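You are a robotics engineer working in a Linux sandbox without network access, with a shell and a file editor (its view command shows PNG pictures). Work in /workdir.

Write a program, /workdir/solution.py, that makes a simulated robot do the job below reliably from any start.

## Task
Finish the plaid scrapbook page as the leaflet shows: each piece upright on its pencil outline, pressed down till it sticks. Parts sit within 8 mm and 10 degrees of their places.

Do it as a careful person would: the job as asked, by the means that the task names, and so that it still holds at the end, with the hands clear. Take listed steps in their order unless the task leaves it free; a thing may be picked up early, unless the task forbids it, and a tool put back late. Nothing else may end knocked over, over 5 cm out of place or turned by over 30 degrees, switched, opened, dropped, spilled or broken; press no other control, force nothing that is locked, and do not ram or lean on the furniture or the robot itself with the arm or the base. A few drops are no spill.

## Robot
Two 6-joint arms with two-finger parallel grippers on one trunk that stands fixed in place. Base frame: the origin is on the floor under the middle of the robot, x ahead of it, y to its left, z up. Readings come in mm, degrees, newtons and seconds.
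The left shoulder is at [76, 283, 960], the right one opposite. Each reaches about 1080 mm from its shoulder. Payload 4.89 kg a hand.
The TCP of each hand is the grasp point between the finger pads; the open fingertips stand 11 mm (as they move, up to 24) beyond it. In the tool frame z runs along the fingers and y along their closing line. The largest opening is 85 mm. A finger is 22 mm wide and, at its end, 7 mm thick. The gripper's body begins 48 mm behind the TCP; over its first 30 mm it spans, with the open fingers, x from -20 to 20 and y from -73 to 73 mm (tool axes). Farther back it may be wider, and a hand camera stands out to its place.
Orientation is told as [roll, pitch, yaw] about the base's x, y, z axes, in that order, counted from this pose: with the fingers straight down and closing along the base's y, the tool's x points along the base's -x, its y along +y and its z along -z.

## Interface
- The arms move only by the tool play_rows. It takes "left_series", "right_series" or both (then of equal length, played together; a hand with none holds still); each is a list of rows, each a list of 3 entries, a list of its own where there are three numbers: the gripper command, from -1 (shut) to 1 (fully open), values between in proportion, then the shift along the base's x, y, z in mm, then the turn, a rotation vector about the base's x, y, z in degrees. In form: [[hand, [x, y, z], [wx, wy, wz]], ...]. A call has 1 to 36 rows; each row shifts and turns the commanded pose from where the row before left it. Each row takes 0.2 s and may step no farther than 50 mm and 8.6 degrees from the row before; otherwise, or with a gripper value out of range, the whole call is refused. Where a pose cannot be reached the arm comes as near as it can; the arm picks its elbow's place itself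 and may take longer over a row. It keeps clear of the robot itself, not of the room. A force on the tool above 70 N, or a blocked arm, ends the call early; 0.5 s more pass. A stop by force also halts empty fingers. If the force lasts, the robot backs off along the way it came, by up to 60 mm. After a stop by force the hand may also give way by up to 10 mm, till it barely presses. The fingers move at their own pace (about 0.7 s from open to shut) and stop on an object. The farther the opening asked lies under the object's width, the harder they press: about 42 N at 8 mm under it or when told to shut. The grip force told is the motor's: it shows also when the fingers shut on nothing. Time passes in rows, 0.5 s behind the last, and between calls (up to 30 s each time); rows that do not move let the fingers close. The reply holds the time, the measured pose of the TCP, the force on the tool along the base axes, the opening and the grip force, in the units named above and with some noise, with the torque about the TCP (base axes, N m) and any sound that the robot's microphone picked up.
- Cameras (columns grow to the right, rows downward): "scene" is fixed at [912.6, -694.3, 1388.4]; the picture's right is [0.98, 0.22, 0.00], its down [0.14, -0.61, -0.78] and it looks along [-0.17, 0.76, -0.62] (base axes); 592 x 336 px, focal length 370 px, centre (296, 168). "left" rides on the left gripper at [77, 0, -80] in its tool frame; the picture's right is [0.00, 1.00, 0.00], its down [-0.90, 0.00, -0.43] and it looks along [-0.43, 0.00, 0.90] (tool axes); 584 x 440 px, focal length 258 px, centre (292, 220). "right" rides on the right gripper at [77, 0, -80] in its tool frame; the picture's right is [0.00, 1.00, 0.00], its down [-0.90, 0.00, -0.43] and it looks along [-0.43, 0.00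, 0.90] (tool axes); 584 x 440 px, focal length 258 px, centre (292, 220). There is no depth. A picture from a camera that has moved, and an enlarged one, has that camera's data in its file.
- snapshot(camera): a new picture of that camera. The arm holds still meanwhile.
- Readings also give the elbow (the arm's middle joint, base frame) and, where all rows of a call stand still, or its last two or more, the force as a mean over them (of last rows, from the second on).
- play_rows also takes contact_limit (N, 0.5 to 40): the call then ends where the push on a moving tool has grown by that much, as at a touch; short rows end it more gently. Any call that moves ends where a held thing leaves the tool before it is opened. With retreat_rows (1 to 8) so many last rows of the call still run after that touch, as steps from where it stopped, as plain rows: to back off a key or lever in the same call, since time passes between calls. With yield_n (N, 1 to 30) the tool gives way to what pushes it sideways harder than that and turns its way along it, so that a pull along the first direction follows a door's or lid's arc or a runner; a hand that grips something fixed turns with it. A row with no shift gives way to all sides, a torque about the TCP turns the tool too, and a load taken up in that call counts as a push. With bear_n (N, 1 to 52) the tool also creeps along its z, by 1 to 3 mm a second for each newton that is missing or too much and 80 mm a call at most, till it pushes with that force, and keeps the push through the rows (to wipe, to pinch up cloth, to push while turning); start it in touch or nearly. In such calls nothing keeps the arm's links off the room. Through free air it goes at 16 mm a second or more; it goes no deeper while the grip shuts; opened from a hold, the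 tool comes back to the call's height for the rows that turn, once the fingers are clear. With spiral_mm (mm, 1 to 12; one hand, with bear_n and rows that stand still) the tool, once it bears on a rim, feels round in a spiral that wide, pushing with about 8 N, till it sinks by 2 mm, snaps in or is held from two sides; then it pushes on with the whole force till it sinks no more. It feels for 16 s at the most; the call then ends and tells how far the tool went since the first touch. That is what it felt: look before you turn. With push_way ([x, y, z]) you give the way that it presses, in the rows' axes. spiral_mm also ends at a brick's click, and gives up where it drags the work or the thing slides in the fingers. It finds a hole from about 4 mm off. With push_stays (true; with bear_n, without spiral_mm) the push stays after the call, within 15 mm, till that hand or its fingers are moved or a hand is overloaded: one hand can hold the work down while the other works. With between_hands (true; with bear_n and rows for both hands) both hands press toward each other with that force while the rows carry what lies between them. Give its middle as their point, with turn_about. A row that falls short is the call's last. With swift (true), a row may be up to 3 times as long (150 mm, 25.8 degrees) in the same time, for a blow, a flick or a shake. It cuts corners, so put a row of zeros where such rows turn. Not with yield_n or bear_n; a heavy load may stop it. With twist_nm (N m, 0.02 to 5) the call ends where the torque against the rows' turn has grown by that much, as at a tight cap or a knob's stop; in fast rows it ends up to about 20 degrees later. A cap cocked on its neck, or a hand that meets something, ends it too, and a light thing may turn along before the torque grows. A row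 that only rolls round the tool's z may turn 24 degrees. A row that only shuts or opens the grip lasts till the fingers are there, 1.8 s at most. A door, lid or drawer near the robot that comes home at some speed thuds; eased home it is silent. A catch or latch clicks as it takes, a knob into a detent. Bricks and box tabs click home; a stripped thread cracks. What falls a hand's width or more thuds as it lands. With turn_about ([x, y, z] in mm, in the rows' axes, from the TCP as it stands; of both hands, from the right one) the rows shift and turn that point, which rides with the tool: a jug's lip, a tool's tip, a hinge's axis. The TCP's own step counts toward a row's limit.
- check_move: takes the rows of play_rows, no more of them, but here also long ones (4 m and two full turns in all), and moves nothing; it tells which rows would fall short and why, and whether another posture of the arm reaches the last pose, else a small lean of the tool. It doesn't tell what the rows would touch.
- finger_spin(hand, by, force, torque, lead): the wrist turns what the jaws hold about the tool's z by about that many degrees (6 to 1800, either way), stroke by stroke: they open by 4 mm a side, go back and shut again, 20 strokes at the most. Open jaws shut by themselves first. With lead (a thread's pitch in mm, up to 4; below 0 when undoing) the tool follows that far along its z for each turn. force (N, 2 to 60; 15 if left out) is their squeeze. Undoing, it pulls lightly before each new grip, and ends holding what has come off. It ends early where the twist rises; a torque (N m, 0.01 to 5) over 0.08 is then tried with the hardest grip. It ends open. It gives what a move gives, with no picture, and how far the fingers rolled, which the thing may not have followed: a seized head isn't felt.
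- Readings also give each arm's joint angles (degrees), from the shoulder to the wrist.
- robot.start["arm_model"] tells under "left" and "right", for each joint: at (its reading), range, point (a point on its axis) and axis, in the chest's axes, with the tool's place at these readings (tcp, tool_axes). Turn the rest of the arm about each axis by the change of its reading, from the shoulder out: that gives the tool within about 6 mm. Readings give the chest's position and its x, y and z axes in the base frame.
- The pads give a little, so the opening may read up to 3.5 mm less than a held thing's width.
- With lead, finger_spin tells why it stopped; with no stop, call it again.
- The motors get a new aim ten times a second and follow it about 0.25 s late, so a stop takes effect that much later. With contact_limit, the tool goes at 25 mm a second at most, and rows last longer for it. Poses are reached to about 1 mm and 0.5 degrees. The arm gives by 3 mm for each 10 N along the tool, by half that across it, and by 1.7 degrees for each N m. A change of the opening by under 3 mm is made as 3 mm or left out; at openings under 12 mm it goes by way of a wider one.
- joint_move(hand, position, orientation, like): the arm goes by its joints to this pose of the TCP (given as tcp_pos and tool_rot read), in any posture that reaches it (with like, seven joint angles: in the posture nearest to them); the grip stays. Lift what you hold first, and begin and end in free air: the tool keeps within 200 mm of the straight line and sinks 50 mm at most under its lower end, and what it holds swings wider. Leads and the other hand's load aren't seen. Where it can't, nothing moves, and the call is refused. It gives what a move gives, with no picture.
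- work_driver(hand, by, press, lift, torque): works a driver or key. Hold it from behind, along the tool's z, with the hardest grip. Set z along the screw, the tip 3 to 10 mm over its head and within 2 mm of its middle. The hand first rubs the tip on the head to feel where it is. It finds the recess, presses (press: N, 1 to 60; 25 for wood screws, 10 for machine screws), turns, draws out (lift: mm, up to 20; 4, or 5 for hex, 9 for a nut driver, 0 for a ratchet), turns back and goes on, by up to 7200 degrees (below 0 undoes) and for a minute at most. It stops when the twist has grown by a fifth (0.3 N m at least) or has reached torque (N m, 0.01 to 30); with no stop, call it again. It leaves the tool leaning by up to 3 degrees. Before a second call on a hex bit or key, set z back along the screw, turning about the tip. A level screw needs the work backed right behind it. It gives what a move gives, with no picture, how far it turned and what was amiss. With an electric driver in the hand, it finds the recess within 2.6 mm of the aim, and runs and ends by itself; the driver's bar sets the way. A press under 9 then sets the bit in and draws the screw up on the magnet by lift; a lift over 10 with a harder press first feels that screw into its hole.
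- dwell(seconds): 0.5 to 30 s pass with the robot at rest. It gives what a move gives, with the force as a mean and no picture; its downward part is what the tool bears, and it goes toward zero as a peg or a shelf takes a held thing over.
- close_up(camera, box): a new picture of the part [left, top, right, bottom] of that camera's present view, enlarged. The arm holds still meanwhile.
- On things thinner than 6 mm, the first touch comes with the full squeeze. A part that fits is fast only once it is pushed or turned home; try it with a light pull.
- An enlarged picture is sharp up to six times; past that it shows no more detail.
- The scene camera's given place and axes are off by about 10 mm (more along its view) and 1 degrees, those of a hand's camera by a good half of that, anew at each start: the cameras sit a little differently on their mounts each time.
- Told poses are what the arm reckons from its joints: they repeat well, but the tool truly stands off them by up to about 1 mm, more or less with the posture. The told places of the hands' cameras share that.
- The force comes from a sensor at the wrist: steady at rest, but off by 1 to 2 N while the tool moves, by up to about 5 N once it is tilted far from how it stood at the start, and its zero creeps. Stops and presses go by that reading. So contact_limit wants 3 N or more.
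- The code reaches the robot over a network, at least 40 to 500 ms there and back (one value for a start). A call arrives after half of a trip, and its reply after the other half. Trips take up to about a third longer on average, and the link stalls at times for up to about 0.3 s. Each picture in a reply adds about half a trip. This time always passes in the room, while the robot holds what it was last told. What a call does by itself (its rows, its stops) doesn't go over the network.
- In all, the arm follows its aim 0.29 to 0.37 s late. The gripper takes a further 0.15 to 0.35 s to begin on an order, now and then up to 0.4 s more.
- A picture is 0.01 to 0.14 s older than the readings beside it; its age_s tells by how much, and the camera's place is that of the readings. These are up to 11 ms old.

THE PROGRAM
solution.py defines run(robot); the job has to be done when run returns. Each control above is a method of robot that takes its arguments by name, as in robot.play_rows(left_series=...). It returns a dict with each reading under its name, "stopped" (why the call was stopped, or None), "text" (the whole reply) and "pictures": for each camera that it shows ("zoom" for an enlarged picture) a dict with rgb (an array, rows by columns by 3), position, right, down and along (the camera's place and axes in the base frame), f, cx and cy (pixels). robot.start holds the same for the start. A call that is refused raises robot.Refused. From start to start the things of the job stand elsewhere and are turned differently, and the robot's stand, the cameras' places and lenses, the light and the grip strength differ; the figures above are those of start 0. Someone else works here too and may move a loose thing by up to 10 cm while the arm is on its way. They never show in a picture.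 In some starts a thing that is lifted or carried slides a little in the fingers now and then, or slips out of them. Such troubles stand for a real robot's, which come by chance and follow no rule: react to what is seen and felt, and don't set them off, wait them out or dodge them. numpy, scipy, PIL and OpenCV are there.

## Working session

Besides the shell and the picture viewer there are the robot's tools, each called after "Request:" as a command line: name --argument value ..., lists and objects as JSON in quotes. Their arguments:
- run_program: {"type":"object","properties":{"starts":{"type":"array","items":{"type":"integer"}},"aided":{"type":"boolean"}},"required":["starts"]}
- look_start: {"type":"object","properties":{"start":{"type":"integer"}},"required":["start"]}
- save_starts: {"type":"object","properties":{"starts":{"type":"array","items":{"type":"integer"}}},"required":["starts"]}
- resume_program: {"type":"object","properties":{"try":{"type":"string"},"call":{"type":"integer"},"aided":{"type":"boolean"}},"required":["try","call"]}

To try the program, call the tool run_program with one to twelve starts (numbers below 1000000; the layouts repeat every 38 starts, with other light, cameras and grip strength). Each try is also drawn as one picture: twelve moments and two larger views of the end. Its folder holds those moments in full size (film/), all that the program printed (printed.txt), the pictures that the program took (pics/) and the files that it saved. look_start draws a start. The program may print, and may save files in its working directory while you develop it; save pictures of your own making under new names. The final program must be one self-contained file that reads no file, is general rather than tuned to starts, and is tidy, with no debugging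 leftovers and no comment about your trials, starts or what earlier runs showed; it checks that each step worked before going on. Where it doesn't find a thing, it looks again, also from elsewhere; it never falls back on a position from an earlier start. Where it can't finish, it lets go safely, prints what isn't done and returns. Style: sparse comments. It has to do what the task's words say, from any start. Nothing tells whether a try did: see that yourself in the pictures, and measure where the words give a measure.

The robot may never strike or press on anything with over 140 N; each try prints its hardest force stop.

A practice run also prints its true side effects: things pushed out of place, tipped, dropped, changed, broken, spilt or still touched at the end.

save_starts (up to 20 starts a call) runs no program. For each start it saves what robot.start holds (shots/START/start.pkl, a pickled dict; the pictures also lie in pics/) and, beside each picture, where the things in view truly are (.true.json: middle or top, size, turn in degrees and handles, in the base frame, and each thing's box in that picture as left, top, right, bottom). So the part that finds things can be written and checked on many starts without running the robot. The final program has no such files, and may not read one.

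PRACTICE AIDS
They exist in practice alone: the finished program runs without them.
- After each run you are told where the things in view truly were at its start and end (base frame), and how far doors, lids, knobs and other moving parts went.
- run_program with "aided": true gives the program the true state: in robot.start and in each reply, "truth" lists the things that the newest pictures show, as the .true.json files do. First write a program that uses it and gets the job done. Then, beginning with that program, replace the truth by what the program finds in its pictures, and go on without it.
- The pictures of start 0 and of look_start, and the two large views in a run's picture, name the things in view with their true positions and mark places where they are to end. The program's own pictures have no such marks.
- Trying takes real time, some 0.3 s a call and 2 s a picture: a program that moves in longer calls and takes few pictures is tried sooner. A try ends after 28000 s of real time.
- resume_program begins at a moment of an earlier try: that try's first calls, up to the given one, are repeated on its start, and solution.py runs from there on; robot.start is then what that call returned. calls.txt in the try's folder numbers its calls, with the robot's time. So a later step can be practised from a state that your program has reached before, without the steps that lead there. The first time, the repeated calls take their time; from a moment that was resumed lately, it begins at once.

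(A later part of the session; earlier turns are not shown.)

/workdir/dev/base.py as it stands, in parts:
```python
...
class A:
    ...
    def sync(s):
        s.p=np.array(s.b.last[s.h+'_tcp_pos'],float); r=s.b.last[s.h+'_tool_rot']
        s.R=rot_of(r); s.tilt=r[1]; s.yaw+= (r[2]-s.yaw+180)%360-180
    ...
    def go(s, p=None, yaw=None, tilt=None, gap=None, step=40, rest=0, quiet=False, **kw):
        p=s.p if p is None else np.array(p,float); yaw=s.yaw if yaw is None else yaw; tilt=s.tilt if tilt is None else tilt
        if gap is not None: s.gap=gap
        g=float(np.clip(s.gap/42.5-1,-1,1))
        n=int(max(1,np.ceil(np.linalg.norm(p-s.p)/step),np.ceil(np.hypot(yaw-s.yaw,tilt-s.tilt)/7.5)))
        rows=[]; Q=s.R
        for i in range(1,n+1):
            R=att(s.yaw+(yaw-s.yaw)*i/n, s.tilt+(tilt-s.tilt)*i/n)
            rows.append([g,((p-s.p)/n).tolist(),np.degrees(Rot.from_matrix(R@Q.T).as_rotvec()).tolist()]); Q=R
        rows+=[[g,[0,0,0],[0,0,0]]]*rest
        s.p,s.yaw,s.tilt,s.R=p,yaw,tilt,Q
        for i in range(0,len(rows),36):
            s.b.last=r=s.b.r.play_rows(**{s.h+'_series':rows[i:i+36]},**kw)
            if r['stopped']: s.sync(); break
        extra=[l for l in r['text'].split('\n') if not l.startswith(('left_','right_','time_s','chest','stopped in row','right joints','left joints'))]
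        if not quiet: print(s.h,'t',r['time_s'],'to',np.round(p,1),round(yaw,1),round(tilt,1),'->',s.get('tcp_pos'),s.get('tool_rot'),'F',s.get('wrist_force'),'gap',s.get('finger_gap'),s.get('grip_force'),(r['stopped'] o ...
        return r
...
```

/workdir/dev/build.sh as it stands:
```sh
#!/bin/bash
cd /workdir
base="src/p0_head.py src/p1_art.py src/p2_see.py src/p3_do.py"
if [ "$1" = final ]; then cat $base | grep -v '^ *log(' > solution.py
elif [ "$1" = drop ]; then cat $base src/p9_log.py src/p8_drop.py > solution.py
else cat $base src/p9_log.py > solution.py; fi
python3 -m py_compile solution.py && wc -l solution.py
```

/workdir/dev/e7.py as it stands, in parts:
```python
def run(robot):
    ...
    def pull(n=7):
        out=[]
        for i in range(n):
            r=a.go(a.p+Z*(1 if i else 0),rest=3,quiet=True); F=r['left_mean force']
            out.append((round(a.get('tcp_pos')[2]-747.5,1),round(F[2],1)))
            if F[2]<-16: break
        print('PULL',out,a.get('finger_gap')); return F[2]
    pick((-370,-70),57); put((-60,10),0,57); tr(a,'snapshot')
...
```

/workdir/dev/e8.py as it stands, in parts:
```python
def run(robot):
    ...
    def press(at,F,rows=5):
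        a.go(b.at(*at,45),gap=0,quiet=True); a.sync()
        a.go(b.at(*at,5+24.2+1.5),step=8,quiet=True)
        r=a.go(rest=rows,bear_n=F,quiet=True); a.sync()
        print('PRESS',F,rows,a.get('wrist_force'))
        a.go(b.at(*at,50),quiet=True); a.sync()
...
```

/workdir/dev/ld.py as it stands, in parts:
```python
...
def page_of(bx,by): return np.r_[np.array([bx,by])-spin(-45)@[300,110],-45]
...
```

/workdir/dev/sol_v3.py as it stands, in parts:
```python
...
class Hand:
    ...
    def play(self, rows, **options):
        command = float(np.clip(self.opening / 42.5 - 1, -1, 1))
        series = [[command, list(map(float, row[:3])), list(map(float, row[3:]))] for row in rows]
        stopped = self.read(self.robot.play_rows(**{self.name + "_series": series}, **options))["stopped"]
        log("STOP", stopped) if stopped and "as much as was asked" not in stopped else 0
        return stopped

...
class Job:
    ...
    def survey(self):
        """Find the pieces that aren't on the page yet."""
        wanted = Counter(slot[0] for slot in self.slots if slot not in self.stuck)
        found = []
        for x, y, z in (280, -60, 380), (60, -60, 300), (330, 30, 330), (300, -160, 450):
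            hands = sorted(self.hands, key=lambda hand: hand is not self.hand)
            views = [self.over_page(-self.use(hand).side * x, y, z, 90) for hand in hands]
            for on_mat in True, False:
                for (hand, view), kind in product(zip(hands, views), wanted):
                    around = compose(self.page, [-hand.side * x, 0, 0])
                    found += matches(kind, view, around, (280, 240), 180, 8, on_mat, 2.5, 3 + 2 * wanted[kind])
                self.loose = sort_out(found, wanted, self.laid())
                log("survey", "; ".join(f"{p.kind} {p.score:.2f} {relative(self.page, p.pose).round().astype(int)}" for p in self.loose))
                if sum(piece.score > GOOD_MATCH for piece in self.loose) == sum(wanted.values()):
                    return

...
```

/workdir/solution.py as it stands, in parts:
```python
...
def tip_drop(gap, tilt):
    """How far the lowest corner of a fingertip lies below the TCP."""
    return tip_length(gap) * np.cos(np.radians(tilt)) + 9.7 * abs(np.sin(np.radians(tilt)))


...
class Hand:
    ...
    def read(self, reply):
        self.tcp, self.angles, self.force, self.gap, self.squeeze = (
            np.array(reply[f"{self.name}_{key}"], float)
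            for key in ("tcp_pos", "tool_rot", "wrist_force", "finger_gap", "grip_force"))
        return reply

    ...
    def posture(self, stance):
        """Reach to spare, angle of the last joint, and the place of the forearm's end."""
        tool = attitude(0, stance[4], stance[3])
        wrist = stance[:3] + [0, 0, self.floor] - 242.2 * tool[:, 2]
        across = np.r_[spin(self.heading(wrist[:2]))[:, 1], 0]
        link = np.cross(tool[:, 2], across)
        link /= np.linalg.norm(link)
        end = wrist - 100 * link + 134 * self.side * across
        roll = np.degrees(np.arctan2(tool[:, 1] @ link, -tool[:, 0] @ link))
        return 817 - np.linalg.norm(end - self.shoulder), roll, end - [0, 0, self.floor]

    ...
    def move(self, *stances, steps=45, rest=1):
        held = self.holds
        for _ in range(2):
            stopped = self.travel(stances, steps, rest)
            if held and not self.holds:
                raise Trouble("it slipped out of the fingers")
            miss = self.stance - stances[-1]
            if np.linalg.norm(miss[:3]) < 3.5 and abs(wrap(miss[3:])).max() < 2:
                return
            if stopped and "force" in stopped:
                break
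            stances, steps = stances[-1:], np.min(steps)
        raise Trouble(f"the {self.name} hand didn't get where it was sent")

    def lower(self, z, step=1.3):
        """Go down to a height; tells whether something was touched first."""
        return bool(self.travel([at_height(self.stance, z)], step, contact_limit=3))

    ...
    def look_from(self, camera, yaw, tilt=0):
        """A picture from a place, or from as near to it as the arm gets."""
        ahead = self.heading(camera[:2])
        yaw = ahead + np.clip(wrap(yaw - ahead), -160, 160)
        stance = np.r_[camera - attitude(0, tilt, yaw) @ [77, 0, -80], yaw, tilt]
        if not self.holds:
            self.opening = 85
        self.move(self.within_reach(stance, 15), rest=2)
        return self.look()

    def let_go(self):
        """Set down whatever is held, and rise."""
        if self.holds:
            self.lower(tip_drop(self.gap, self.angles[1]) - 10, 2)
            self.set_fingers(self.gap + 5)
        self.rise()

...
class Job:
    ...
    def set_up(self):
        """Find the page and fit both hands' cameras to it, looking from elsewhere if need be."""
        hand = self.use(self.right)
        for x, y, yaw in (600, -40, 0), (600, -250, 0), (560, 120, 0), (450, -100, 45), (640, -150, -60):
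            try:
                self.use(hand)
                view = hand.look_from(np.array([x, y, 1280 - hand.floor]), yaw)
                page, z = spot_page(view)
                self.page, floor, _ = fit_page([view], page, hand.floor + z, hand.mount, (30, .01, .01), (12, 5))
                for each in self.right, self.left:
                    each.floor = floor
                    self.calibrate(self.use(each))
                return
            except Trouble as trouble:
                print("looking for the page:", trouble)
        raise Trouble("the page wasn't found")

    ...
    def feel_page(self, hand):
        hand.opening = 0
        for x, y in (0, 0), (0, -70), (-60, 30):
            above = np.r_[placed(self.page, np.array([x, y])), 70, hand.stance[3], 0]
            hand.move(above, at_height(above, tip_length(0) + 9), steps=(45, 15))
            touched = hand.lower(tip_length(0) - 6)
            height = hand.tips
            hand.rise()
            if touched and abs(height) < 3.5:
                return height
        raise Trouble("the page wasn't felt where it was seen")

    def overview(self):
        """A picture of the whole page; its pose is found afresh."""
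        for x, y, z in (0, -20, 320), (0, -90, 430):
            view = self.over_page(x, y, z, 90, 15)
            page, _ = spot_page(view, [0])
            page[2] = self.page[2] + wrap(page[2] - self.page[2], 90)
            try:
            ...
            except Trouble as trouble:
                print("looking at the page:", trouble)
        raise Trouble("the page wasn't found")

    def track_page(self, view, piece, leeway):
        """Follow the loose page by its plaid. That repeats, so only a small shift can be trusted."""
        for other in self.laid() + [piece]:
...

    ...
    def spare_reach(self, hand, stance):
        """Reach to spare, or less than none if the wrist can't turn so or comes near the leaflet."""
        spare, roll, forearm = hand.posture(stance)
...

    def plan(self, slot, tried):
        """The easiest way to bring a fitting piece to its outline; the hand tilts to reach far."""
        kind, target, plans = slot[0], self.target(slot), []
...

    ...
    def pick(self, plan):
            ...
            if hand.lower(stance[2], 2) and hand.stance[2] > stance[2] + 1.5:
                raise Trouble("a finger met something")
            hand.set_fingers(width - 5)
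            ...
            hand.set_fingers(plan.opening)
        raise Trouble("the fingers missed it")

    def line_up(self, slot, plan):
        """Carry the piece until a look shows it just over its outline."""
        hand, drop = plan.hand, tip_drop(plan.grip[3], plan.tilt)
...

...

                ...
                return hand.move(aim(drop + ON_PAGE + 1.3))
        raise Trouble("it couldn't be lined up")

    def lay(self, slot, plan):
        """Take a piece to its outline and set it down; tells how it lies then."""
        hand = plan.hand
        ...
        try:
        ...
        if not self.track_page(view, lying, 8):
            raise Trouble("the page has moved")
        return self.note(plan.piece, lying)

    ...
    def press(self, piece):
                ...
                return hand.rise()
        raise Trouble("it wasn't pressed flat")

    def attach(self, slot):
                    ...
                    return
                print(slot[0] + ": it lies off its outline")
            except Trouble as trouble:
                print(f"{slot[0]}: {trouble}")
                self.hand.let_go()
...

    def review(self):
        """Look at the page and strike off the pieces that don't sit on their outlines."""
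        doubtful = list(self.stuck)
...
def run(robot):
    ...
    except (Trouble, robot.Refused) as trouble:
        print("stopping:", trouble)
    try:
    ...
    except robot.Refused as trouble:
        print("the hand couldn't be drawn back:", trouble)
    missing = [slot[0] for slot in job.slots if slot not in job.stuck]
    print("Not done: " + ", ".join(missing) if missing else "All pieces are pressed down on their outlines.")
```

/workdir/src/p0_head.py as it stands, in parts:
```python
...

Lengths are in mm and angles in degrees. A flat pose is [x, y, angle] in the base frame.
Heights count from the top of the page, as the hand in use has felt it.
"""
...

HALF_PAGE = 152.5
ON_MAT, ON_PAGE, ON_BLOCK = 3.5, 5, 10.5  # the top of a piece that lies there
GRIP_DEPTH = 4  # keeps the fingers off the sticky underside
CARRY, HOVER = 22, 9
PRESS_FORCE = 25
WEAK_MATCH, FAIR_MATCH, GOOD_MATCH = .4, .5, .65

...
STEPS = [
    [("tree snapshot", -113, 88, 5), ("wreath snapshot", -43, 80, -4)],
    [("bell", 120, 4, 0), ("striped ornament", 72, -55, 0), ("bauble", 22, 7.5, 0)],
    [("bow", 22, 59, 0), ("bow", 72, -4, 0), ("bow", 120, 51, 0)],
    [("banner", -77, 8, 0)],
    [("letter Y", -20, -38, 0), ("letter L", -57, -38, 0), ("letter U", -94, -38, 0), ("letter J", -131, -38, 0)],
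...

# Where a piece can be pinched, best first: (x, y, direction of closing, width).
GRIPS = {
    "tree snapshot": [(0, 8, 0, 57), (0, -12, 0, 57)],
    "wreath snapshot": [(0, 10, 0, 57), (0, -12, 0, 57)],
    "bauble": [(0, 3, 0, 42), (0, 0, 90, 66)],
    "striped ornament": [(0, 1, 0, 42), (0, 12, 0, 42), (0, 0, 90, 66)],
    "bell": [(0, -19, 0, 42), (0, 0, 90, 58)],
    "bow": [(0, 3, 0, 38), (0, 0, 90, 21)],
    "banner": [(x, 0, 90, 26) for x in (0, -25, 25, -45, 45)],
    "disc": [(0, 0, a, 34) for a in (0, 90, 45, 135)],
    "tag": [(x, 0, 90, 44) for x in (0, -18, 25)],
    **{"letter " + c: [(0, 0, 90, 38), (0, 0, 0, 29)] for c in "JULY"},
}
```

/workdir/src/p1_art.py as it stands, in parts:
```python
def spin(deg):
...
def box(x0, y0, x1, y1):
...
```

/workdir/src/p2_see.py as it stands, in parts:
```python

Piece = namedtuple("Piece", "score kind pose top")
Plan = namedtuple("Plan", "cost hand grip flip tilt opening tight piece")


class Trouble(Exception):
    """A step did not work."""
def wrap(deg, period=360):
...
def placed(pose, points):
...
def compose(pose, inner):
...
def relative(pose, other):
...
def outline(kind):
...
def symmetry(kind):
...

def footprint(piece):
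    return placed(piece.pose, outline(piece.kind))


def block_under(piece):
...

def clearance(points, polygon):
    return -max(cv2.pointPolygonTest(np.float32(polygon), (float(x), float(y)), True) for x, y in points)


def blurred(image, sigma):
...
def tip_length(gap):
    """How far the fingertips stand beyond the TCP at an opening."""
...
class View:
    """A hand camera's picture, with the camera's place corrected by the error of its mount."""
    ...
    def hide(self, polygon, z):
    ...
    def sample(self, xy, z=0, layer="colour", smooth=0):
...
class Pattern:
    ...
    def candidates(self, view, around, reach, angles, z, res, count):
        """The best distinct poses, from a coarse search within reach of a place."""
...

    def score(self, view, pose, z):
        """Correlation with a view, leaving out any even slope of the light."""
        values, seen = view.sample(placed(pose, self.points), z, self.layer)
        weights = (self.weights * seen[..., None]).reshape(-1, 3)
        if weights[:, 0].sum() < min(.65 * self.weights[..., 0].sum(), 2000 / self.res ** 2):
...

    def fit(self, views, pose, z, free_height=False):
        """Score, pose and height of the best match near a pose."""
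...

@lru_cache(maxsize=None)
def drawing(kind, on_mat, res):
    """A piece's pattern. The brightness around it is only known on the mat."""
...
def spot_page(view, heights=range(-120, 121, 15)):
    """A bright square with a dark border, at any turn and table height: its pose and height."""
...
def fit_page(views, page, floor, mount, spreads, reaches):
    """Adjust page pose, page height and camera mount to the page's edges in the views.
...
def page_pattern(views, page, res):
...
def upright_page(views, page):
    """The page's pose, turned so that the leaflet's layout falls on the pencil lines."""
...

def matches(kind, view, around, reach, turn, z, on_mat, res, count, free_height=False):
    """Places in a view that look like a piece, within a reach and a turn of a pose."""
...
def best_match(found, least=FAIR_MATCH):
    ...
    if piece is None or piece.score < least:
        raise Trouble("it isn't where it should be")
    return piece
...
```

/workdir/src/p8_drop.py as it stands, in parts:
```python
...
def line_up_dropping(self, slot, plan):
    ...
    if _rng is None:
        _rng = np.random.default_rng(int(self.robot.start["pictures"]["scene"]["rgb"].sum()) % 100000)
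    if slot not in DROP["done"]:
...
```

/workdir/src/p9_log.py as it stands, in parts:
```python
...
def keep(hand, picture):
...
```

View /workdir/pics/z.png

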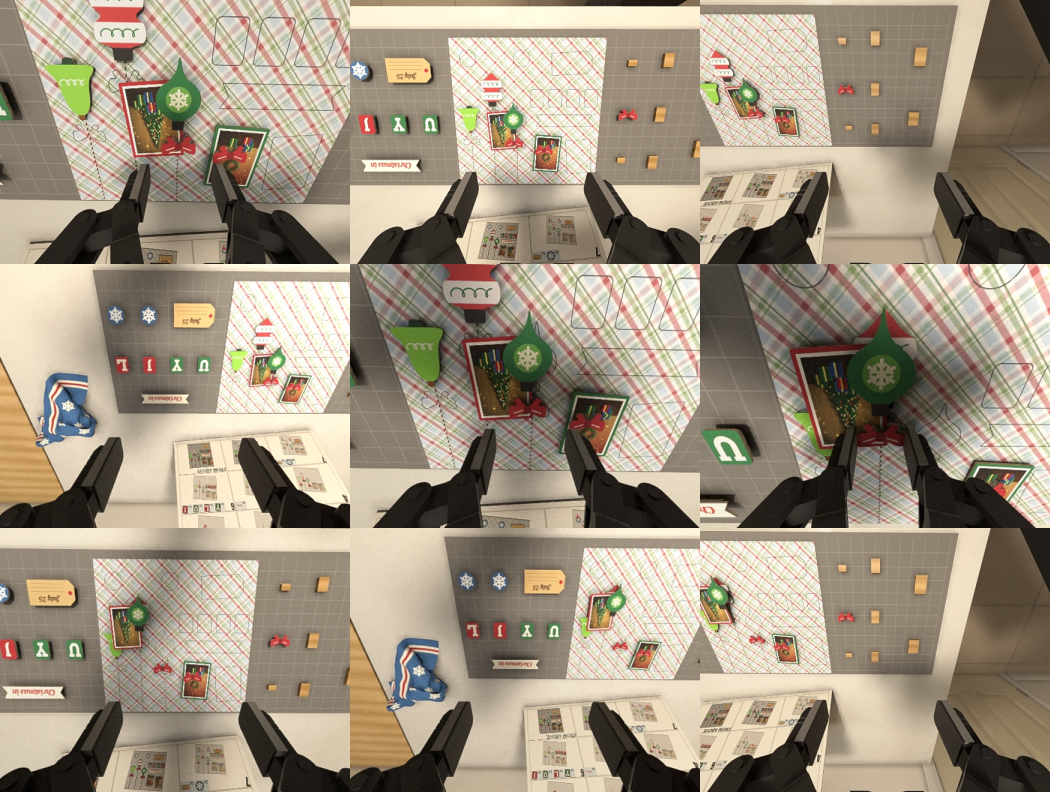

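```bash
cd /workdir; mkdir -p dev/src_v4 && cp src/*.py dev/src_v4/; python3 - <<'E'
import glob,re,numpy as np
t=[float(l.split()[-1]) for f in glob.glob('runs/020_*/log.txt') for l in open(f) if l.startswith('# press')]
print('press',len(t),np.percentile(t,[0,1,50,99,100]))
t=[float(l.split()[2]) for f in glob.glob('runs/020_*/log.txt') for l in open(f) if l.startswith('# down') and 'False' in l]
print('down',len(t),np.percentile(t,[0,1,50,99,100]))
E
python3 - <<'E'
import re
p='/workdir/src/p2_see.py'; s=open(p).read()
def rep(a,b):
    global s
    assert s.count(a)==1,a
    s=s.replace(a,b)
rep('''Piece = namedtuple("Piece", "score kind pose top")
Plan = namedtuple("Plan", "cost hand grip flip tilt opening tight piece")
''','''# top: the height of the middle of its face; lean: a rotation vector about the base's x and y.
Piece = namedtuple("Piece", "kind pose top lean score", defaults=((0, 0), 1))
Grasp = namedtuple("Grasp", "x y closing width flip tilt depth")
Plan = namedtuple("Plan", "cost hand piece grasp opening tight")
''')
rep('''def footprint(piece):
    return placed(piece.pose, outline(piece.kind))
''','''def frame(piece):
    return Rotation.from_rotvec([*piece.lean, 0], degrees=True) * Rotation.from_euler("z", piece.pose[2], degrees=True)


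def on_face(piece, points):
    """Where points of a piece's face are in space."""
    return points @ frame(piece).as_matrix()[:, :2].T + [*piece.pose[:2], piece.top]


def footprint(piece):
    return on_face(piece, outline(piece.kind))[:, :2]
''')
rep('''    def score(self, view, pose, z):
        """Correlation with a view, leaving out any even slope of the light."""
        values, seen = view.sample(placed(pose, self.points), z, self.layer)
''','''    def score(self, view, piece):
        """Correlation with a view, leaving out any even slope of the light."""
        points = on_face(piece, self.points)
        values, seen = view.sample(points[..., :2], points[..., 2:], self.layer)
''')
a=s.index('    def fit(self, views'); b=s.index('@lru_cache')
s=s[:a]+'''    def fit(self, views, guess, in_space=False):
        """The best match near a guess; in space, its height and lean are fitted too."""
        start = np.r_[guess.pose, guess.top, guess.lean]
        steps = np.diag([1.5, 1.5, 2, 2, 8, 8][:6 if in_space else 3])

        def piece(q):
            q = np.r_[q, start[len(q):]]
            return guess._replace(pose=q[:3], top=q[3], lean=q[4:])

        first = start[:len(steps)]
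        options = {"initial_simplex": np.vstack([first, first + steps]), "xatol": .1, "fatol": 1e-3, "maxfev": 600}
        best = minimize(lambda q: -np.mean([self.score(view, piece(q)) for view in views]), first,
                        method="Nelder-Mead", options=options)
        return piece(best.x)._replace(score=-best.fun)


'''+s[b:]
a=s.index('def matches(')
s=s[:a]+'''def matches(guess, view, reach, turn, on_mat, res, count):
    """Places in a view that look like a piece, within a reach and a turn of a guess."""
    pattern, period = drawing(guess.kind, on_mat, 1), symmetry(guess.kind)
    step = min(15, 500 / outline(guess.kind).max())
    turn = min(turn, period / 2)
    angles = np.linspace(-turn, turn, 2 * int(np.ceil(turn / step)) + 1)
    found = [pattern.fit([view], guess._replace(pose=pose))
             for pose in pattern.candidates(view, guess.pose, reach, angles, guess.top, res, count)]
    for piece in found:
        piece.pose[2] = guess.pose[2] + wrap(piece.pose[2] - guess.pose[2], period)
    return found


def best_match(guess, view, reach, turn, least=FAIR_MATCH, grounds=(False,)):
    found = [piece for on_mat in grounds for piece in matches(guess, view, (reach, reach), turn, on_mat, 1.5, 2)]
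    piece = max(found, key=lambda p: p.score, default=None)
    if piece is None or piece.score < least:
        raise Trouble("it isn't where it should be")
    return piece


def piece_in_space(guess, views):
    """A piece's place, height and lean from views on different sides of it."""
    sights, places = [], []
    for view in views:
        seen = best_match(guess, view, 25, 30, WEAK_MATCH, (True, False))
        slant = (view.position[:2] - seen.pose[:2]) / (view.position[2] - guess.top)
        sights.append(np.c_[np.eye(2), -slant])
        places.append(seen.pose[:2])
    x, y, rise = np.linalg.lstsq(np.vstack(sights), np.concatenate(places), rcond=None)[0]
    piece = seen._replace(pose=np.array([x, y, seen.pose[2]]), top=guess.top + rise)
    for _ in range(2):
        piece = drawing(guess.kind, False, 1).fit(views, piece, in_space=True)
    return piece


def sort_out(found, wanted, known):
    """Give each wanted piece the best of the matches that no other piece explains."""
    chosen = []
    for piece in sorted(found, key=lambda p: -p.score):
        same_place = any(np.hypot(*(piece.pose - other.pose)[:2]) < 8
                         for other in chosen + [other for other in known if other.kind == piece.kind])
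        on_another = any(clearance([piece.pose[:2]], footprint(other)) < 3 for other in chosen + known)
        if (piece.score >= (.7 if on_another else FAIR_MATCH) and not same_place
                and sum(other.kind == piece.kind for other in chosen) < wanted[piece.kind]):
            chosen.append(piece)
    return chosen
'''
rep('''def clearance(points, polygon):
    return -max(cv2.pointPolygonTest(np.float32(polygon), (float(x), float(y)), True) for x, y in points)
''','''def clearance(points, polygon):
    polygon = np.float32(polygon)
    return min((-cv2.pointPolygonTest(polygon, (float(x), float(y)), True) for x, y in points), default=np.inf)
''')
open(p,'w').write(s)
E
cat > src/p3_do.py <<'E'


def attitude(roll, tilt, yaw):
    return Rotation.from_euler("xyz", [roll, tilt, yaw], degrees=True).as_matrix() * [-1, 1, -1]


def tip_drop(gap, tilt):
    """How far the lowest corner of a fingertip lies below the TCP."""
    return tip_length(gap) * np.cos(np.radians(tilt)) + 9.7 * abs(np.sin(np.radians(tilt)))


def pinch(piece, grasp, above=0):
    """The stance that pinches a piece, with the pads square to its edges, or that far above it."""
    yaw = grasp.closing + 90 + grasp.flip
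    back = spin(yaw)[:, 0] * (tip_length(grasp.width) - 10) * np.sin(np.radians(grasp.tilt))
    height = tip_drop(grasp.width, grasp.tilt) - grasp.depth + above
    turn = frame(piece) * Rotation.from_euler("xyz", [0, grasp.tilt, yaw], degrees=True)
    place = on_face(piece, back + grasp[:2]) + frame(piece).apply([0, 0, height])
    return np.r_[place, turn.as_euler("xyz", degrees=True)]


def upright(xy, z, yaw):
    return np.r_[xy, z, 0, 0, yaw]


def drawn_back(stance, by):
    return stance - np.r_[attitude(*stance[3:])[:, 2] * by, 0, 0, 0]


def at_height(stance, z):
    return np.r_[stance[:2], z, stance[3:]]


def finger_room(stance, width, obstacles):
    """The free space beside the closed fingers; less than none if they would stand on something."""
    sides = np.outer([-1, 1], [width / 2 + 2, width / 2 + 7]).ravel()
    tip = tip_length(width)
    fingers = [*product((-9.7, -5, 0, 5, 9.7), sides, [tip]), *product((-11, 11), sides, (tip - 2, tip - 6, tip - 11))]
    points = stance[:3] + fingers @ attitude(*stance[3:]).T
    return min([clearance(points[points[:, 2] < top + .5, :2], polygon) for polygon, top in obstacles] + [20])


class Hand:
    def __init__(self, robot, name):
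        self.robot, self.name, self.side = robot, name, 1 if name == "left" else -1
        self.mount, self.floor, self.opening, self.page_pattern = np.zeros(6), 750, 85, None
        self.shoulder = np.array([60, 420 * self.side, 960])
        self.read(robot.start)

    def read(self, reply):
        self.tcp, self.angles, self.force, self.gap, self.squeeze = (
            np.array(reply[f"{self.name}_{key}"], float)
            for key in ("tcp_pos", "tool_rot", "wrist_force", "finger_gap", "grip_force"))

    @property
    def stance(self):
        return np.r_[self.tcp - [0, 0, self.floor], self.angles]

    @property
    def tips(self):
        return self.stance[2] - tip_drop(self.gap, self.angles[1])

    @property
    def holds(self):
        return self.opening > 0 and self.gap > self.opening + 1.5 and self.squeeze > 2

    def heading(self, xy):
        x, y = xy - self.shoulder[:2]
        return np.degrees(np.arctan2(y, x) + self.side * 134 / np.hypot(x, y))

    def posture(self, stance):
        """Reach to spare, angle of the last joint, and the place of the forearm's end."""
        tool = attitude(*stance[3:])
        wrist = stance[:3] + [0, 0, self.floor] - 242.2 * tool[:, 2]
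        across = np.r_[spin(self.heading(wrist[:2]))[:, 1], 0]
        link = np.cross(tool[:, 2], across)
        link /= np.linalg.norm(link)
        end = wrist - 100 * link + 134 * self.side * across
        roll = np.degrees(np.arctan2(tool[:, 1] @ link, -tool[:, 0] @ link))
        return 817 - np.linalg.norm(end - self.shoulder), roll, end - [0, 0, self.floor]

    def within_reach(self, stance, spare):
        for _ in range(100):
            if self.posture(stance)[0] >= spare:
                break
            stance = stance - np.r_[4 * spin(self.heading(stance[:2]))[:, 0], 0, 0, 0, 0]
        return stance

    def play(self, rows, **options):
        command = float(np.clip(self.opening / 42.5 - 1, -1, 1))
        series = [[command, list(map(float, row[:3])), list(map(float, row[3:]))] for row in rows]
        reply = self.robot.play_rows(**{self.name + "_series": series}, **options)
        self.read(reply)
        log("STOP", reply["stopped"]) if reply["stopped"] and "as much as was asked" not in reply["stopped"] else 0
        return reply["stopped"]

    def route(self, stances, steps):
        """The way through the stances, in steps, as straight as the reach allows."""
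        corners = np.array([self.stance, *stances])
        for corner in corners:
            ahead = self.heading(corner[:2])
            corner[5] = ahead + wrap(corner[5] - ahead)
        path = [corners[0]]
        for goal, step in zip(corners[1:], np.broadcast_to(steps, len(stances))):
            change = goal - path[-1]
            count = max(np.linalg.norm(change[:3]) / step, np.linalg.norm(change[3:]) / 8, 1)
            between = np.linspace(path[-1], goal, int(np.ceil(count)) + 1)[1:-1]
            path += [self.within_reach(stance, 2) for stance in between] + [goal]
        return path

    def travel(self, stances, steps, rest=0, **options):
        """Go through the stances; tells why it was stopped, if it was."""
        path = self.route(stances, steps)
        path = np.array(path + path[-1:] * rest)
        turns = Rotation.from_euler("xyz", path[:, 3:], degrees=True)
        shifts, turns = np.diff(path[:, :3], axis=0), (turns[1:] * turns[:-1].inv()).as_rotvec(degrees=True)
        parts = 1 + np.int32(np.maximum(np.linalg.norm(shifts, axis=1) / 49, np.linalg.norm(turns, axis=1) / 8.5))
        rows = np.repeat(np.c_[shifts, turns] / parts[:, None], parts, 0)
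        for first in range(0, len(rows), 36):
            stopped = self.play(rows[first:first + 36], **options)
            if stopped:
                return stopped

    def move(self, *stances, steps=45, rest=1):
        held = self.holds
        for _ in range(2):
            stopped = self.travel(stances, steps, rest)
            if held and not self.holds:
                raise Trouble("it slipped out of the fingers")
            miss = self.stance - stances[-1]
            if np.linalg.norm(miss[:3]) < 3.5 and abs(wrap(miss[3:])).max() < 2:
                return
            log("MISS", miss, self.posture(self.stance)[:2], self.posture(stances[-1])[:2], self.force)
            if stopped and "force" in stopped:
                break
            stances, steps = stances[-1:], np.min(steps)
        raise Trouble(f"the {self.name} hand didn't get where it was sent")

    def lower(self, z, step=1.3):
        """Go down to a height; tells whether something was touched first."""
        return bool(self.travel([at_height(self.stance, z)], step, contact_limit=3))

    def rise(self, z=65):
        if self.stance[2] < z - 5:
            self.travel([at_height(self.stance, z)], 15)

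    def set_fingers(self, opening):
        self.opening = opening
        self.play(np.zeros((2, 6)))

    def look(self):
        picture = self.robot.snapshot(camera=self.name)["pictures"][self.name]
        log("look", keep(self, picture))
        return View(picture, self.tcp, attitude(*self.angles), self.gap, self.mount, self.floor)

    def look_from(self, camera, yaw, tilt=0):
        """A picture from a place, or from as near to it as the arm gets."""
        ahead = self.heading(camera[:2])
        yaw = ahead + np.clip(wrap(yaw - ahead), -160, 160)
        stance = np.r_[camera - attitude(0, tilt, yaw) @ CAMERA, 0, tilt, yaw]
        if not self.holds:
            self.opening = 85
        self.move(self.within_reach(stance, 15), rest=2)
        return self.look()

    def let_go(self):
        """Set down whatever is held, and rise."""
        if self.holds:
            self.lower(tip_drop(self.gap, self.angles[1]) - 10, 2)
            self.set_fingers(self.gap + 5)
        self.rise()

    def park(self):
        self.rise()
        self.travel([upright([400, 330 * self.side], 1100 - self.floor, 0)], 45)


class Job:
    def __init__(self, robot):
        self.left, self.right = self.hands = Hand(robot, "left"), Hand(robot, "right")
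        self.hand, self.page = self.left, None
        self.loose, self.homes, self.stuck = [], [], []

    def use(self, hand):
        if hand is not self.hand:
            self.hand.park()
            self.hand = hand
        return hand

    def target(self, slot):
        return Piece(slot[0], compose(self.page, slot[1:]), ON_PAGE)

    def laid(self):
        return [self.target(slot) for slot in self.stuck]

    def sits(self, slot, piece, mm, degrees):
        x, y, turn = relative(self.target(slot).pose, piece.pose)
        return np.hypot(x, y) < mm and abs(wrap(turn, symmetry(piece.kind))) < degrees

    def at_home(self, piece):
        return any(np.hypot(*(piece.pose - home.pose)[:2]) < 6 and abs(piece.top - ON_BLOCK) < 2 for home in self.homes)

    def obstacles(self, but):
        """All that lies on the table, as (polygon, height), but for one piece."""
        pieces = [on_face(piece, outline(piece.kind)) for piece in self.loose + self.laid() if piece is not but]
        page = box(-HALF_PAGE, -HALF_PAGE, HALF_PAGE, HALF_PAGE)
        return ([(corners[:, :2], corners[:, 2].max()) for corners in pieces]
                + [(block_under(home), ON_BLOCK - THICKNESS) for home in self.homes]
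                + [(placed(self.page, page), 0), (placed(self.page, 10 * page), ON_MAT - THICKNESS)])

    def over_page(self, x, y, z, turn, tilt=0):
        camera = compose(self.page, [x, y, turn])
        return self.hand.look_from(np.r_[camera[:2], z], camera[2], tilt)

    def set_up(self):
        """Find the page and fit both hands' cameras to it, looking from elsewhere if need be."""
        for x, y, yaw in (600, -40, 0), (600, -250, 0), (560, 120, 0), (450, -100, 45), (640, -150, -60):
            try:
                hand = self.use(self.right)
                view = hand.look_from(np.array([x, y, 1280 - hand.floor]), yaw)
                page, z = spot_page(view)
                self.page, floor, _ = fit_page([view], page, hand.floor + z, hand.mount, (30, .01, .01), (12, 5))
                for hand in self.right, self.left:
                    hand.floor = floor
                    self.calibrate(self.use(hand))
                return
            except Trouble as trouble:
                print("looking for the page:", trouble)
        raise Trouble("the page wasn't found")

    def calibrate(self, hand):
        self.page[2] = wrap(self.page[2] + 45, 90) - 45
        views = [self.over_page(*place) for place in (
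            (0, 0, 300, 0, 20), (0, 70, 250, -90), (-100, -100, 150, -90), (-100, -110, 150, 90),
            (90, -60, 240, 90), (-90, 40, 240, 90), (20, 0, 340, 180))]
        page, hand.floor, mount = fit_page(views, self.page, hand.floor, np.zeros(6), (30, 8, 1), (20, 6, 2.5))
        self.page = upright_page(views, page)
        hand.floor += self.feel_page(hand)
        self.page, _, hand.mount = fit_page(views, self.page, hand.floor, mount, (.01, 8, 1), (2.5,))
        hand.page_pattern = page_pattern(views, self.page, 1.5)

    def feel_page(self, hand):
        hand.opening = 0
        for x, y in (0, 0), (0, -70), (-60, 30):
            above = upright(placed(self.page, np.array([x, y])), 70, hand.angles[2])
            hand.move(above, at_height(above, tip_length(0) + 9), steps=(45, 15))
            touched = hand.lower(tip_length(0) - 6)
            height = hand.tips
            hand.rise()
            if touched and abs(height) < 3.5:
                return height
        raise Trouble("the page wasn't felt where it was seen")

    def overview(self):
        """A picture of the whole page; its pose is found afresh."""
        for x, y, z in (0, -20, 320), (0, -90, 430):
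            view = self.over_page(x, y, z, 90, 15)
            page, _ = spot_page(view, [0])
            page[2] = self.page[2] + wrap(page[2] - self.page[2], 90)
            try:
                self.page = fit_page([view], page, self.hand.floor, self.hand.mount, (.01, .01, .01), (10, 3))[0]
                return view
            except Trouble as trouble:
                print("looking at the page:", trouble)
        raise Trouble("the page wasn't found")

    def track_page(self, view, piece, leeway):
        """Follow the loose page by its plaid. That repeats, so only a small shift can be trusted."""
        for other in self.laid() + [piece]:
            view.hide(footprint(other), other.top)
        page = self.hand.page_pattern.fit([view], Piece("page", self.page, 0))
        log("page", page.score, relative(self.page, page.pose))
        followed = page.score > FAIR_MATCH and abs(relative(self.page, page.pose)).max() < leeway
        if followed:
            self.page = page.pose
        return followed

    def survey(self):
        """Look for the pieces whose places aren't known."""
        known = self.loose + self.laid()
        wanted = Counter(slot[0] for slot in SLOTS) - Counter(piece.kind for piece in known)
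        found = []
        for x, y, z in (280, -60, 380), (60, -60, 300), (330, 30, 330), (300, -160, 450):
            hands = sorted(self.hands, key=lambda hand: hand is not self.hand)
            views = [self.over_page(-self.use(hand).side * x, y, z, 90) for hand in hands]
            for on_mat in True, False:
                for (hand, view), kind in product(zip(hands, views), wanted):
                    middle = Piece(kind, compose(self.page, [-hand.side * x, 0, 0]), ON_BLOCK)
                    found += matches(middle, view, (280, 240), 180, on_mat, 2.5, 3 + 2 * Counter(s[0] for s in SLOTS)[kind])
                chosen = sort_out(found, wanted, known)
                log("survey", "; ".join(f"{p.kind} {p.score:.2f} {relative(self.page, p.pose).round().astype(int)}" for p in chosen))
                if sum(piece.score > GOOD_MATCH for piece in chosen) == sum(wanted.values()):
                    return chosen
        return chosen

    def measure(self, piece):
        """How a piece lies that may have fallen: flat, leaning or on top of another."""
        hand = self.use(self.left if piece.pose[1] > self.page[1] else self.right)
        ahead = np.r_[piece.pose[:2], hand.heading(piece.pose[:2])]
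        views = [hand.look_from(np.r_[placed(ahead, np.array([x, y])), 140], ahead[2], tilt)
                 for x, y, tilt in ((-20, 55, 10), (-70, 0, 20), (-20, -55, 10))]
        piece = piece_in_space(piece, views)
        log("measured", piece.kind, piece.score, piece.pose, piece.top, piece.lean)
        if piece.score < FAIR_MATCH:
            raise Trouble("it isn't where it should be")
        level = min((ON_MAT, ON_PAGE, ON_BLOCK, ON_BLOCK + THICKNESS), key=lambda top: abs(top - piece.top))
        if np.hypot(*piece.lean) < 4 and abs(level - piece.top) < 1.3:
            return piece._replace(top=level, lean=(0, 0))
        return piece

    def find_again(self, kind):
        self.overview()
        self.loose = [piece for piece in self.loose if piece.kind != kind]
        for piece in self.survey():
            try:
                self.loose.append(self.measure(piece))
            except Trouble as trouble:
                print(f"looking at the {piece.kind}: {trouble}")

    def spare_reach(self, hand, stance):
        """Reach to spare, or less than none if the wrist can't turn so or comes near the leaflet."""
        spare, roll, forearm = hand.posture(stance)
        camera = stance[:3] + attitude(*stance[3:]) @ CAMERA
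        behind = max(relative(self.page, point)[1] + size - .55 * point[2]
                     for point, size in ((forearm, 65), (camera, 35)))
        return spare if abs(roll) < 170 and behind < 215 and camera[2] > 55 else -1

    def grasps(self, piece, target):
        """The ways to pinch a piece, each with its awkwardness and the room here and at the outline."""
        obstacles = self.obstacles(piece)
        here, there = ([(polygon, top) for polygon, top in obstacles if clearance([place.pose[:2]], polygon) < 90]
                       for place in (piece, target))
        for (rank, grip), flip, tilt in product(enumerate(GRIPS[piece.kind]), (0, 180), (0, 15, 25, 35, 45)):
            for depth in GRIP_DEPTH, GRIP_DEPTH - .8, GRIP_DEPTH - 1.5:
                grasp = Grasp(*grip, flip, tilt, depth)
                room = finger_room(pinch(piece, grasp), grasp.width, here)
                if room > 0:
                    tight = finger_room(pinch(target, grasp), grasp.width, there) < 4.5
                    awkward = 6 * rank + tilt + 30 * (GRIP_DEPTH - depth + max(0, 4 - room)) + 20 * tight
                    yield grasp, awkward, room, tight
                    break

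    def plan(self, slot, tried):
        """The easiest way to bring a fitting piece to its outline; the hand tilts to reach far."""
        target, plans = self.target(slot), []
        for piece in (piece for piece in self.loose if piece.kind == target.kind):
            for (grasp, awkward, room, tight), hand in product(self.grasps(piece, target), self.hands):
                pick, lay = pinch(piece, grasp), pinch(target, grasp)
                stances = pick, drawn_back(pick, 38), at_height(lay, 70), upright(target.pose[:2], 65, lay[5])
                spare = min(self.spare_reach(hand, stance) for stance in stances)
                if spare > 5:
                    cost = (awkward + max(0, 25 - spare) + abs(hand.posture(pick)[1]) / 30
                            + max(0, -hand.side * pick[1]) / 12 + 6 * (hand is not self.hand)
                            + 25 * tried.count(grasp[:4]) + 12 * tried.count((hand, grasp.flip))
                            + 1000 * self.at_home(piece))
                    plans.append(Plan(cost, hand, piece, grasp, grasp.width + 2 * np.clip(room - 2, 2, 8), tight))
        return min(plans, key=lambda plan: plan.cost, default=None)

    def note(self, old, new):
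        self.loose = [new if piece is old else piece for piece in self.loose]
        return new

    def approach(self, plan):
        """Hover over a piece and take a close look at it."""
        hand = self.use(plan.hand)
        hand.rise(45)
        hand.opening = plan.opening
        hover = drawn_back(pinch(plan.piece, plan.grasp, max(0, ON_BLOCK - plan.piece.top)), 40)
        hand.move(hover, rest=2)
        seen = best_match(plan.piece, hand.look(), 12, 15, grounds=(True, False))
        log(seen.kind, hand.name, tuple(plan.grasp), plan.opening, "seen", seen.score, relative(self.page, seen.pose), relative(plan.piece.pose, seen.pose))
        if (abs(relative(plan.piece.pose, seen.pose)) > 6).any():
            raise Trouble("it has been moved")
        return plan._replace(piece=self.note(plan.piece, seen))

    def pick(self, plan):
        hand, piece, grasp = plan.hand, plan.piece, plan.grasp
        stance = pinch(piece, grasp)
        hand.move(pinch(piece, grasp, grasp.depth + 6), steps=10)
        if hand.travel([stance], 2, contact_limit=3) and hand.stance[2] > stance[2] + 1.5:
            raise Trouble("a finger met something")
        hand.set_fingers(grasp.width - 5)
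        log("grip", hand.gap, hand.squeeze, "low", stance[2] - hand.stance[2], hand.force)
        if not hand.holds or abs(hand.gap - grasp.width) > 3.5:
            hand.set_fingers(plan.opening)
            raise Trouble("the fingers missed it")

    def peel(self, plan):
        """Tip a piece off what it may have stuck to, toward the middle of the page."""
        piece, grasp = plan.piece, plan.grasp
        downhill = spin(piece.pose[2] + grasp.closing)[:, 0]
        downhill *= np.copysign(1, downhill @ (self.page - piece.pose)[:2])
        lift = 1 + (grasp.width / 2 + 7) * np.sin(np.radians(PEEL))
        tipped = piece._replace(top=piece.top + lift, lean=PEEL * spin(90) @ downhill)
        plan.hand.move(pinch(tipped, grasp), steps=2)

    def carry(self, plan, goal):
        hand = plan.hand
        level = max(hand.stance[2] + 10, tip_drop(plan.grasp.width, plan.grasp.tilt) + CARRY)
        hand.move(at_height(hand.stance, level), at_height(goal, level), goal, steps=(5, 30, 7), rest=2)

    def line_up(self, slot, plan):
        """Carry the piece until a look shows it just over its outline."""
        hand, grasp = plan.hand, plan.grasp
        drop, leeway = tip_drop(grasp.width, grasp.tilt), 3
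        in_hand = relative(self.target(slot).pose, pinch(self.target(slot), grasp)[[0, 1, 5]])

        def aim(tips):
            x, y, yaw = compose(self.target(slot).pose, in_hand)
            return np.array([x, y, drop + tips, 0, grasp.tilt, yaw])

        for _ in range(4):
            self.carry(plan, aim(HOVER))
            view = hand.look()
            held = best_match(self.target(slot)._replace(top=hand.tips + grasp.depth), view, 15, 30, WEAK_MATCH)
            in_hand = relative(held.pose, hand.stance[[0, 1, 5]])
            if not self.track_page(view, held, leeway):
                hand.rise()
                self.overview()
                leeway = 8
            elif self.sits(slot, held, 6, 6):
                log("held", held.score, relative(self.target(slot).pose, held.pose))
                return hand.move(aim(ON_PAGE + 1.3))
            log("again", held.score, relative(self.target(slot).pose, held.pose))
        raise Trouble("it couldn't be lined up")

    def lay(self, slot, plan):
        """Take a piece to its outline and set it down; tells how it lies then."""
        hand = plan.hand
        self.pick(plan)
        source = hand.stance
        try:
            if not self.at_home(plan.piece) and not any(plan.piece.lean):
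                self.peel(plan)
            self.line_up(slot, plan)
        except Trouble:
            if hand.holds:
                self.carry(plan, at_height(source, source[2] + 5))
            raise
        # With no room beside the outline, the fingertips stay above the neighbours.
        if not plan.tight:
            hand.lower(hand.stance[2] - HOVER, 1.5)
        log("down", hand.tips, hand.force, plan.tight)
        hand.set_fingers(hand.gap + 4)
        hand.move(*(at_height(hand.stance, hand.stance[2] + up) for up in (6, 35)), steps=(3, 15), rest=2)
        view = hand.look()
        lying = best_match(self.target(slot), view, 15, 30)
        if not self.track_page(view, lying, 8):
            raise Trouble("the page has moved")
        log("lying", lying.score, relative(self.target(slot).pose, lying.pose))
        if not self.sits(slot, lying, 5, 6):
            raise Trouble("it lies off its outline")
        return self.note(plan.piece, lying)

    def press(self, piece):
        hand = self.hand
        hand.set_fingers(0)
        above = upright(piece.pose[:2], hand.stance[2], hand.angles[2])
        hand.move(above, at_height(above, tip_length(0) + ON_PAGE + 2), steps=(30, 9))
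        for _ in range(2):
            hand.play(np.zeros((6, 6)), bear_n=PRESS_FORCE)
            log("press", hand.force, hand.tips)
            if hand.force[2] > .75 * PRESS_FORCE and abs(hand.tips - ON_PAGE) < 2:
                return hand.rise()
        raise Trouble("it wasn't pressed flat")

    def attach(self, slot):
        """Get a piece onto its outline and press it down; tells whether that went without a hitch."""
        tried = []
        for attempt in range(ATTEMPTS):
            try:
                if attempt:
                    self.find_again(slot[0])
                plan = self.plan(slot, tried)
                if plan is None:
                    raise Trouble("it wasn't found where a hand can take it")
                tried += [plan.grasp[:4], (plan.hand, plan.grasp.flip)]
                plan = self.approach(plan)
                piece = plan.piece
                if not (self.sits(slot, piece, 3, 4) and piece.top == ON_PAGE):
                    piece = self.lay(slot, plan)
                self.press(piece)
                self.loose = [other for other in self.loose if other is not piece]
                self.stuck.append(slot)
                return attempt == 0
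            except Trouble as trouble:
                print(f"{slot[0]}: {trouble}")
                log("TROUBLE", slot[0], trouble)
                self.hand.let_go()
        raise Trouble(f"the {slot[0]} couldn't be put in place")

    def review(self):
        """Look at the page and strike off the pieces that don't sit on their outlines."""
        doubtful = list(self.stuck)
        view = self.overview()
        for place in (), (-70, 0, 220, 90, 15), (70, 0, 220, 90, 15):
            if doubtful and place:
                view = self.over_page(*place)
            for slot in list(doubtful):
                found = matches(self.target(slot), view, (10, 10), 15, False, 1.5, 2)
                log("review", slot[0], [(round(p.score, 2), relative(self.target(slot).pose, p.pose)) for p in found[:1]])
                if any(piece.score > FAIR_MATCH and self.sits(slot, piece, 6.5, 8) for piece in found):
                    doubtful.remove(slot)
        self.stuck = [slot for slot in self.stuck if slot not in doubtful]

    def next_slot(self):
        """Of the first unfinished step, the piece hardest to reach, while the fingers have most room."""
        for step in STEPS:
            plans = {slot: self.plan(slot, []) for slot in step if slot not in self.stuck}
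            if plans:
                return max(plans, key=lambda slot: plans[slot].grasp.tilt if plans[slot] else 0)

    def make_page(self):
        self.set_up()
        self.loose = self.survey()
        self.homes = list(self.loose)
        for _ in range(len(SLOTS) + 5):
            smooth = self.attach(self.next_slot())
            if not smooth or len(self.stuck) == len(SLOTS):
                self.review()
            if len(self.stuck) == len(SLOTS):
                return


def run(robot):
    job = Job(robot)
    try:
        job.make_page()
    except (Trouble, robot.Refused) as trouble:
        print("stopping:", trouble)
    try:
        job.hand.let_go()
        job.hand.park()
    except robot.Refused as trouble:
        print("the hand couldn't be drawn back:", trouble)
    missing = [slot[0] for slot in SLOTS if slot not in job.stuck]
    print("Not done: " + ", ".join(missing) if missing else "All pieces are pressed down on their outlines.")
E
python3 - <<'E'
p='/workdir/src/p0_head.py'; s=open(p).read()
def rep(a,b):
    global s
    assert s.count(a)==1,a
    s=s.replace(a,b)
rep('''A flat pose is [x, y, angle] in the base frame.
''','''A pose is [x, y, angle] in the base frame;
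a stance of a hand is [x, y, z, roll, tilt, yaw].
''')
rep('HALF_PAGE = 152.5\n','CAMERA = 77, 0, -80  # in the tool frame\nHALF_PAGE, THICKNESS = 152.5, 5\n')
rep('PRESS_FORCE = 25\n','PEEL = 8\nPRESS_FORCE = 25\nATTEMPTS = 6\n')
rep(''']

# Where a piece''',''']
SLOTS = [slot for step in STEPS for slot in step]

# Where a piece''')
rep('''    "tree snapshot": [(0, 8, 0, 57), (0, -12, 0, 57)],
    "wreath snapshot": [(0, 10, 0, 57), (0, -12, 0, 57)],
    "bauble": [(0, 3, 0, 42), (0, 0, 90, 66)],
    "striped ornament": [(0, 1, 0, 42), (0, 12, 0, 42), (0, 0, 90, 66)],
''','''    "tree snapshot": [(0, y, 0, 57) for y in (8, -12, 0, 24, -26)],
    "wreath snapshot": [(0, y, 0, 57) for y in (10, -12, 0, 24, -26)],
    "bauble": [(0, 3, 0, 42), (0, 0, 90, 66), (0, 9, 0, 42), (0, -3, 0, 42)],
    "striped ornament": [(0, 1, 0, 42), (0, 12, 0, 42), (0, 0, 90, 66), (0, -10, 0, 41)],
''')
rep('''    "disc": [(0, 0, a, 34) for a in (0, 90, 45, 135)],
    "tag": [(x, 0, 90, 44) for x in (0, -18, 25)],
    **{"letter " + c: [(0, 0, 90, 38), (0, 0, 0, 29)] for c in "JULY"},
''','''    "disc": [(0, 0, a, 34) for a in (0, 90, 45, 135, 22, 68, 112, 158)],
    "tag": [(x, 0, 90, 44) for x in (0, -18, 25, 12, -26)],
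    **{"letter " + c: [(0, 0, 90, 38), (0, 0, 0, 29), (0, 12, 0, 29), (0, -12, 0, 29), (9, 0, 90, 38), (-9, 0, 90, 38)]
       for c in "JULY"},
''')
open(p,'w').write(s)
E
dev/build.sh; python3 - <<'E'
import sys,time
sys.path.insert(0,'/workdir/dev')
from ld import *
log=lambda *a:0
import ld; ld.log=log
class R: start={f'{n}_{k}':v for n in('left','right') for k,v in dict(tcp_pos=[500,0,1000],tool_rot=[0,0,0],wrist_force=[0,0,0],finger_gap=85,grip_force=0).items()}
H={'tree snapshot':[(-370,75)],'wreath snapshot':[(-370,-70)],'bauble':[(-270,104)],'striped ornament':[(-270,0)],'bell':[(-270,-105)],'bow':[(-200,100),(-200,0),(-200,-100)],'banner':[(300,110)],'letter U':[(205,20)],'letter Y':[(270,20)],'letter J':[(335,20)],'letter L':[(400,20)],'tag':[(235,-85)],'disc':[(330,-85),(398,-85)]}
for b in (1008,-74),(972,-180):
    j=Job(R); j.page=page_of(*b)
    for h in j.hands: h.floor=747.5
    j.loose=[Piece(k,compose(j.page,[*p,0]),ON_BLOCK) for k in H for p in H[k]]; j.homes=list(j.loose)
    t=time.time(); out=[]
    for _ in range(16):
        s=j.next_slot(); p=j.plan(s,[]); j.hand=p.hand
        out.append(f"{s[0][-6:]} {p.hand.name[0]} {tuple(p.grasp)[:3]}{tuple(p.grasp)[4:]} {p.opening-p.grasp.width:.0f}{' T' if p.tight else ''}")
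        j.loose=[o for o in j.loose if o is not p.piece]; j.stuck.append(s)
    print(round(time.time()-t,1),' | '.join(out))
E
```

```text
press 192 [4.12   4.1682 4.53   5.0818 5.12  ]
down 179 [0.58   0.6556 1.66   2.591  3.28  ]
1063 solution.py
4.8 apshot l (0, 8, 0)(0, 0, 4) 16 | apshot l (0, 10, 0)(0, 0, 4) 16 | bell l (0, -19, 0)(0, 0, 4) 16 | nament l (0, 1, 0)(0, 0, 4) 16 | bauble l (0, 3, 0)(0, 0, 4) 16 | bow l (0, 3, 0)(0, 0, 4) 16 | bow l (0, 3, 0)(0, 0, 4) 16 T | bow l (0, 3, 0)(0, 0, 4) 16 | banner l (-25, 0, 90)(0, 45, 4) 16 | tter L r (0, 0, 0)(180, 25, 4) 16 | tter J r (0, 0, 90)(0, 25, 4) 16 | tter Y r (0, 0, 90)(0, 15, 4) 16 | tter U r (0, 0, 90)(180, 0, 4) 16 | disc r (0, 0, 0)(0, 0, 4) 16 | disc r (0, 0, 0)(0, 0, 4) 16 | tag r (0, 0, 90)(180, 0, 4) 16
4.9 apshot l (0, 8, 0)(0, 0, 4) 16 | apshot l (0, 10, 0)(0, 0, 4) 16 | bell l (0, -19, 0)(0, 0, 4) 16 | nament l (0, 1, 0)(0, 0, 4) 16 | bauble l (0, 3, 0)(0, 0, 4) 16 | bow l (0, 3, 0)(0, 0, 4) 16 | bow l (0, 3, 0)(0, 0, 4) 16 T | bow r (0, 3, 0)(0, 0, 4) 16 | banner r (-25, 0, 90)(0, 15, 4) 16 | tter L r (0, 0, 90)(0, 15, 4) 16 | tter Y r (0, 0, 90)(180, 0, 4) 16 | tter U r (0, 0, 90)(180, 0, 4) 16 | tter J r (0, 0, 90)(180, 0, 4) 16 | disc r (0, 0, 0)(0, 0, 4) 16 | disc r (0, 0, 0)(0, 0, 4) 16 | tag r (0, 0, 90)(180, 0, 4) 16
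```

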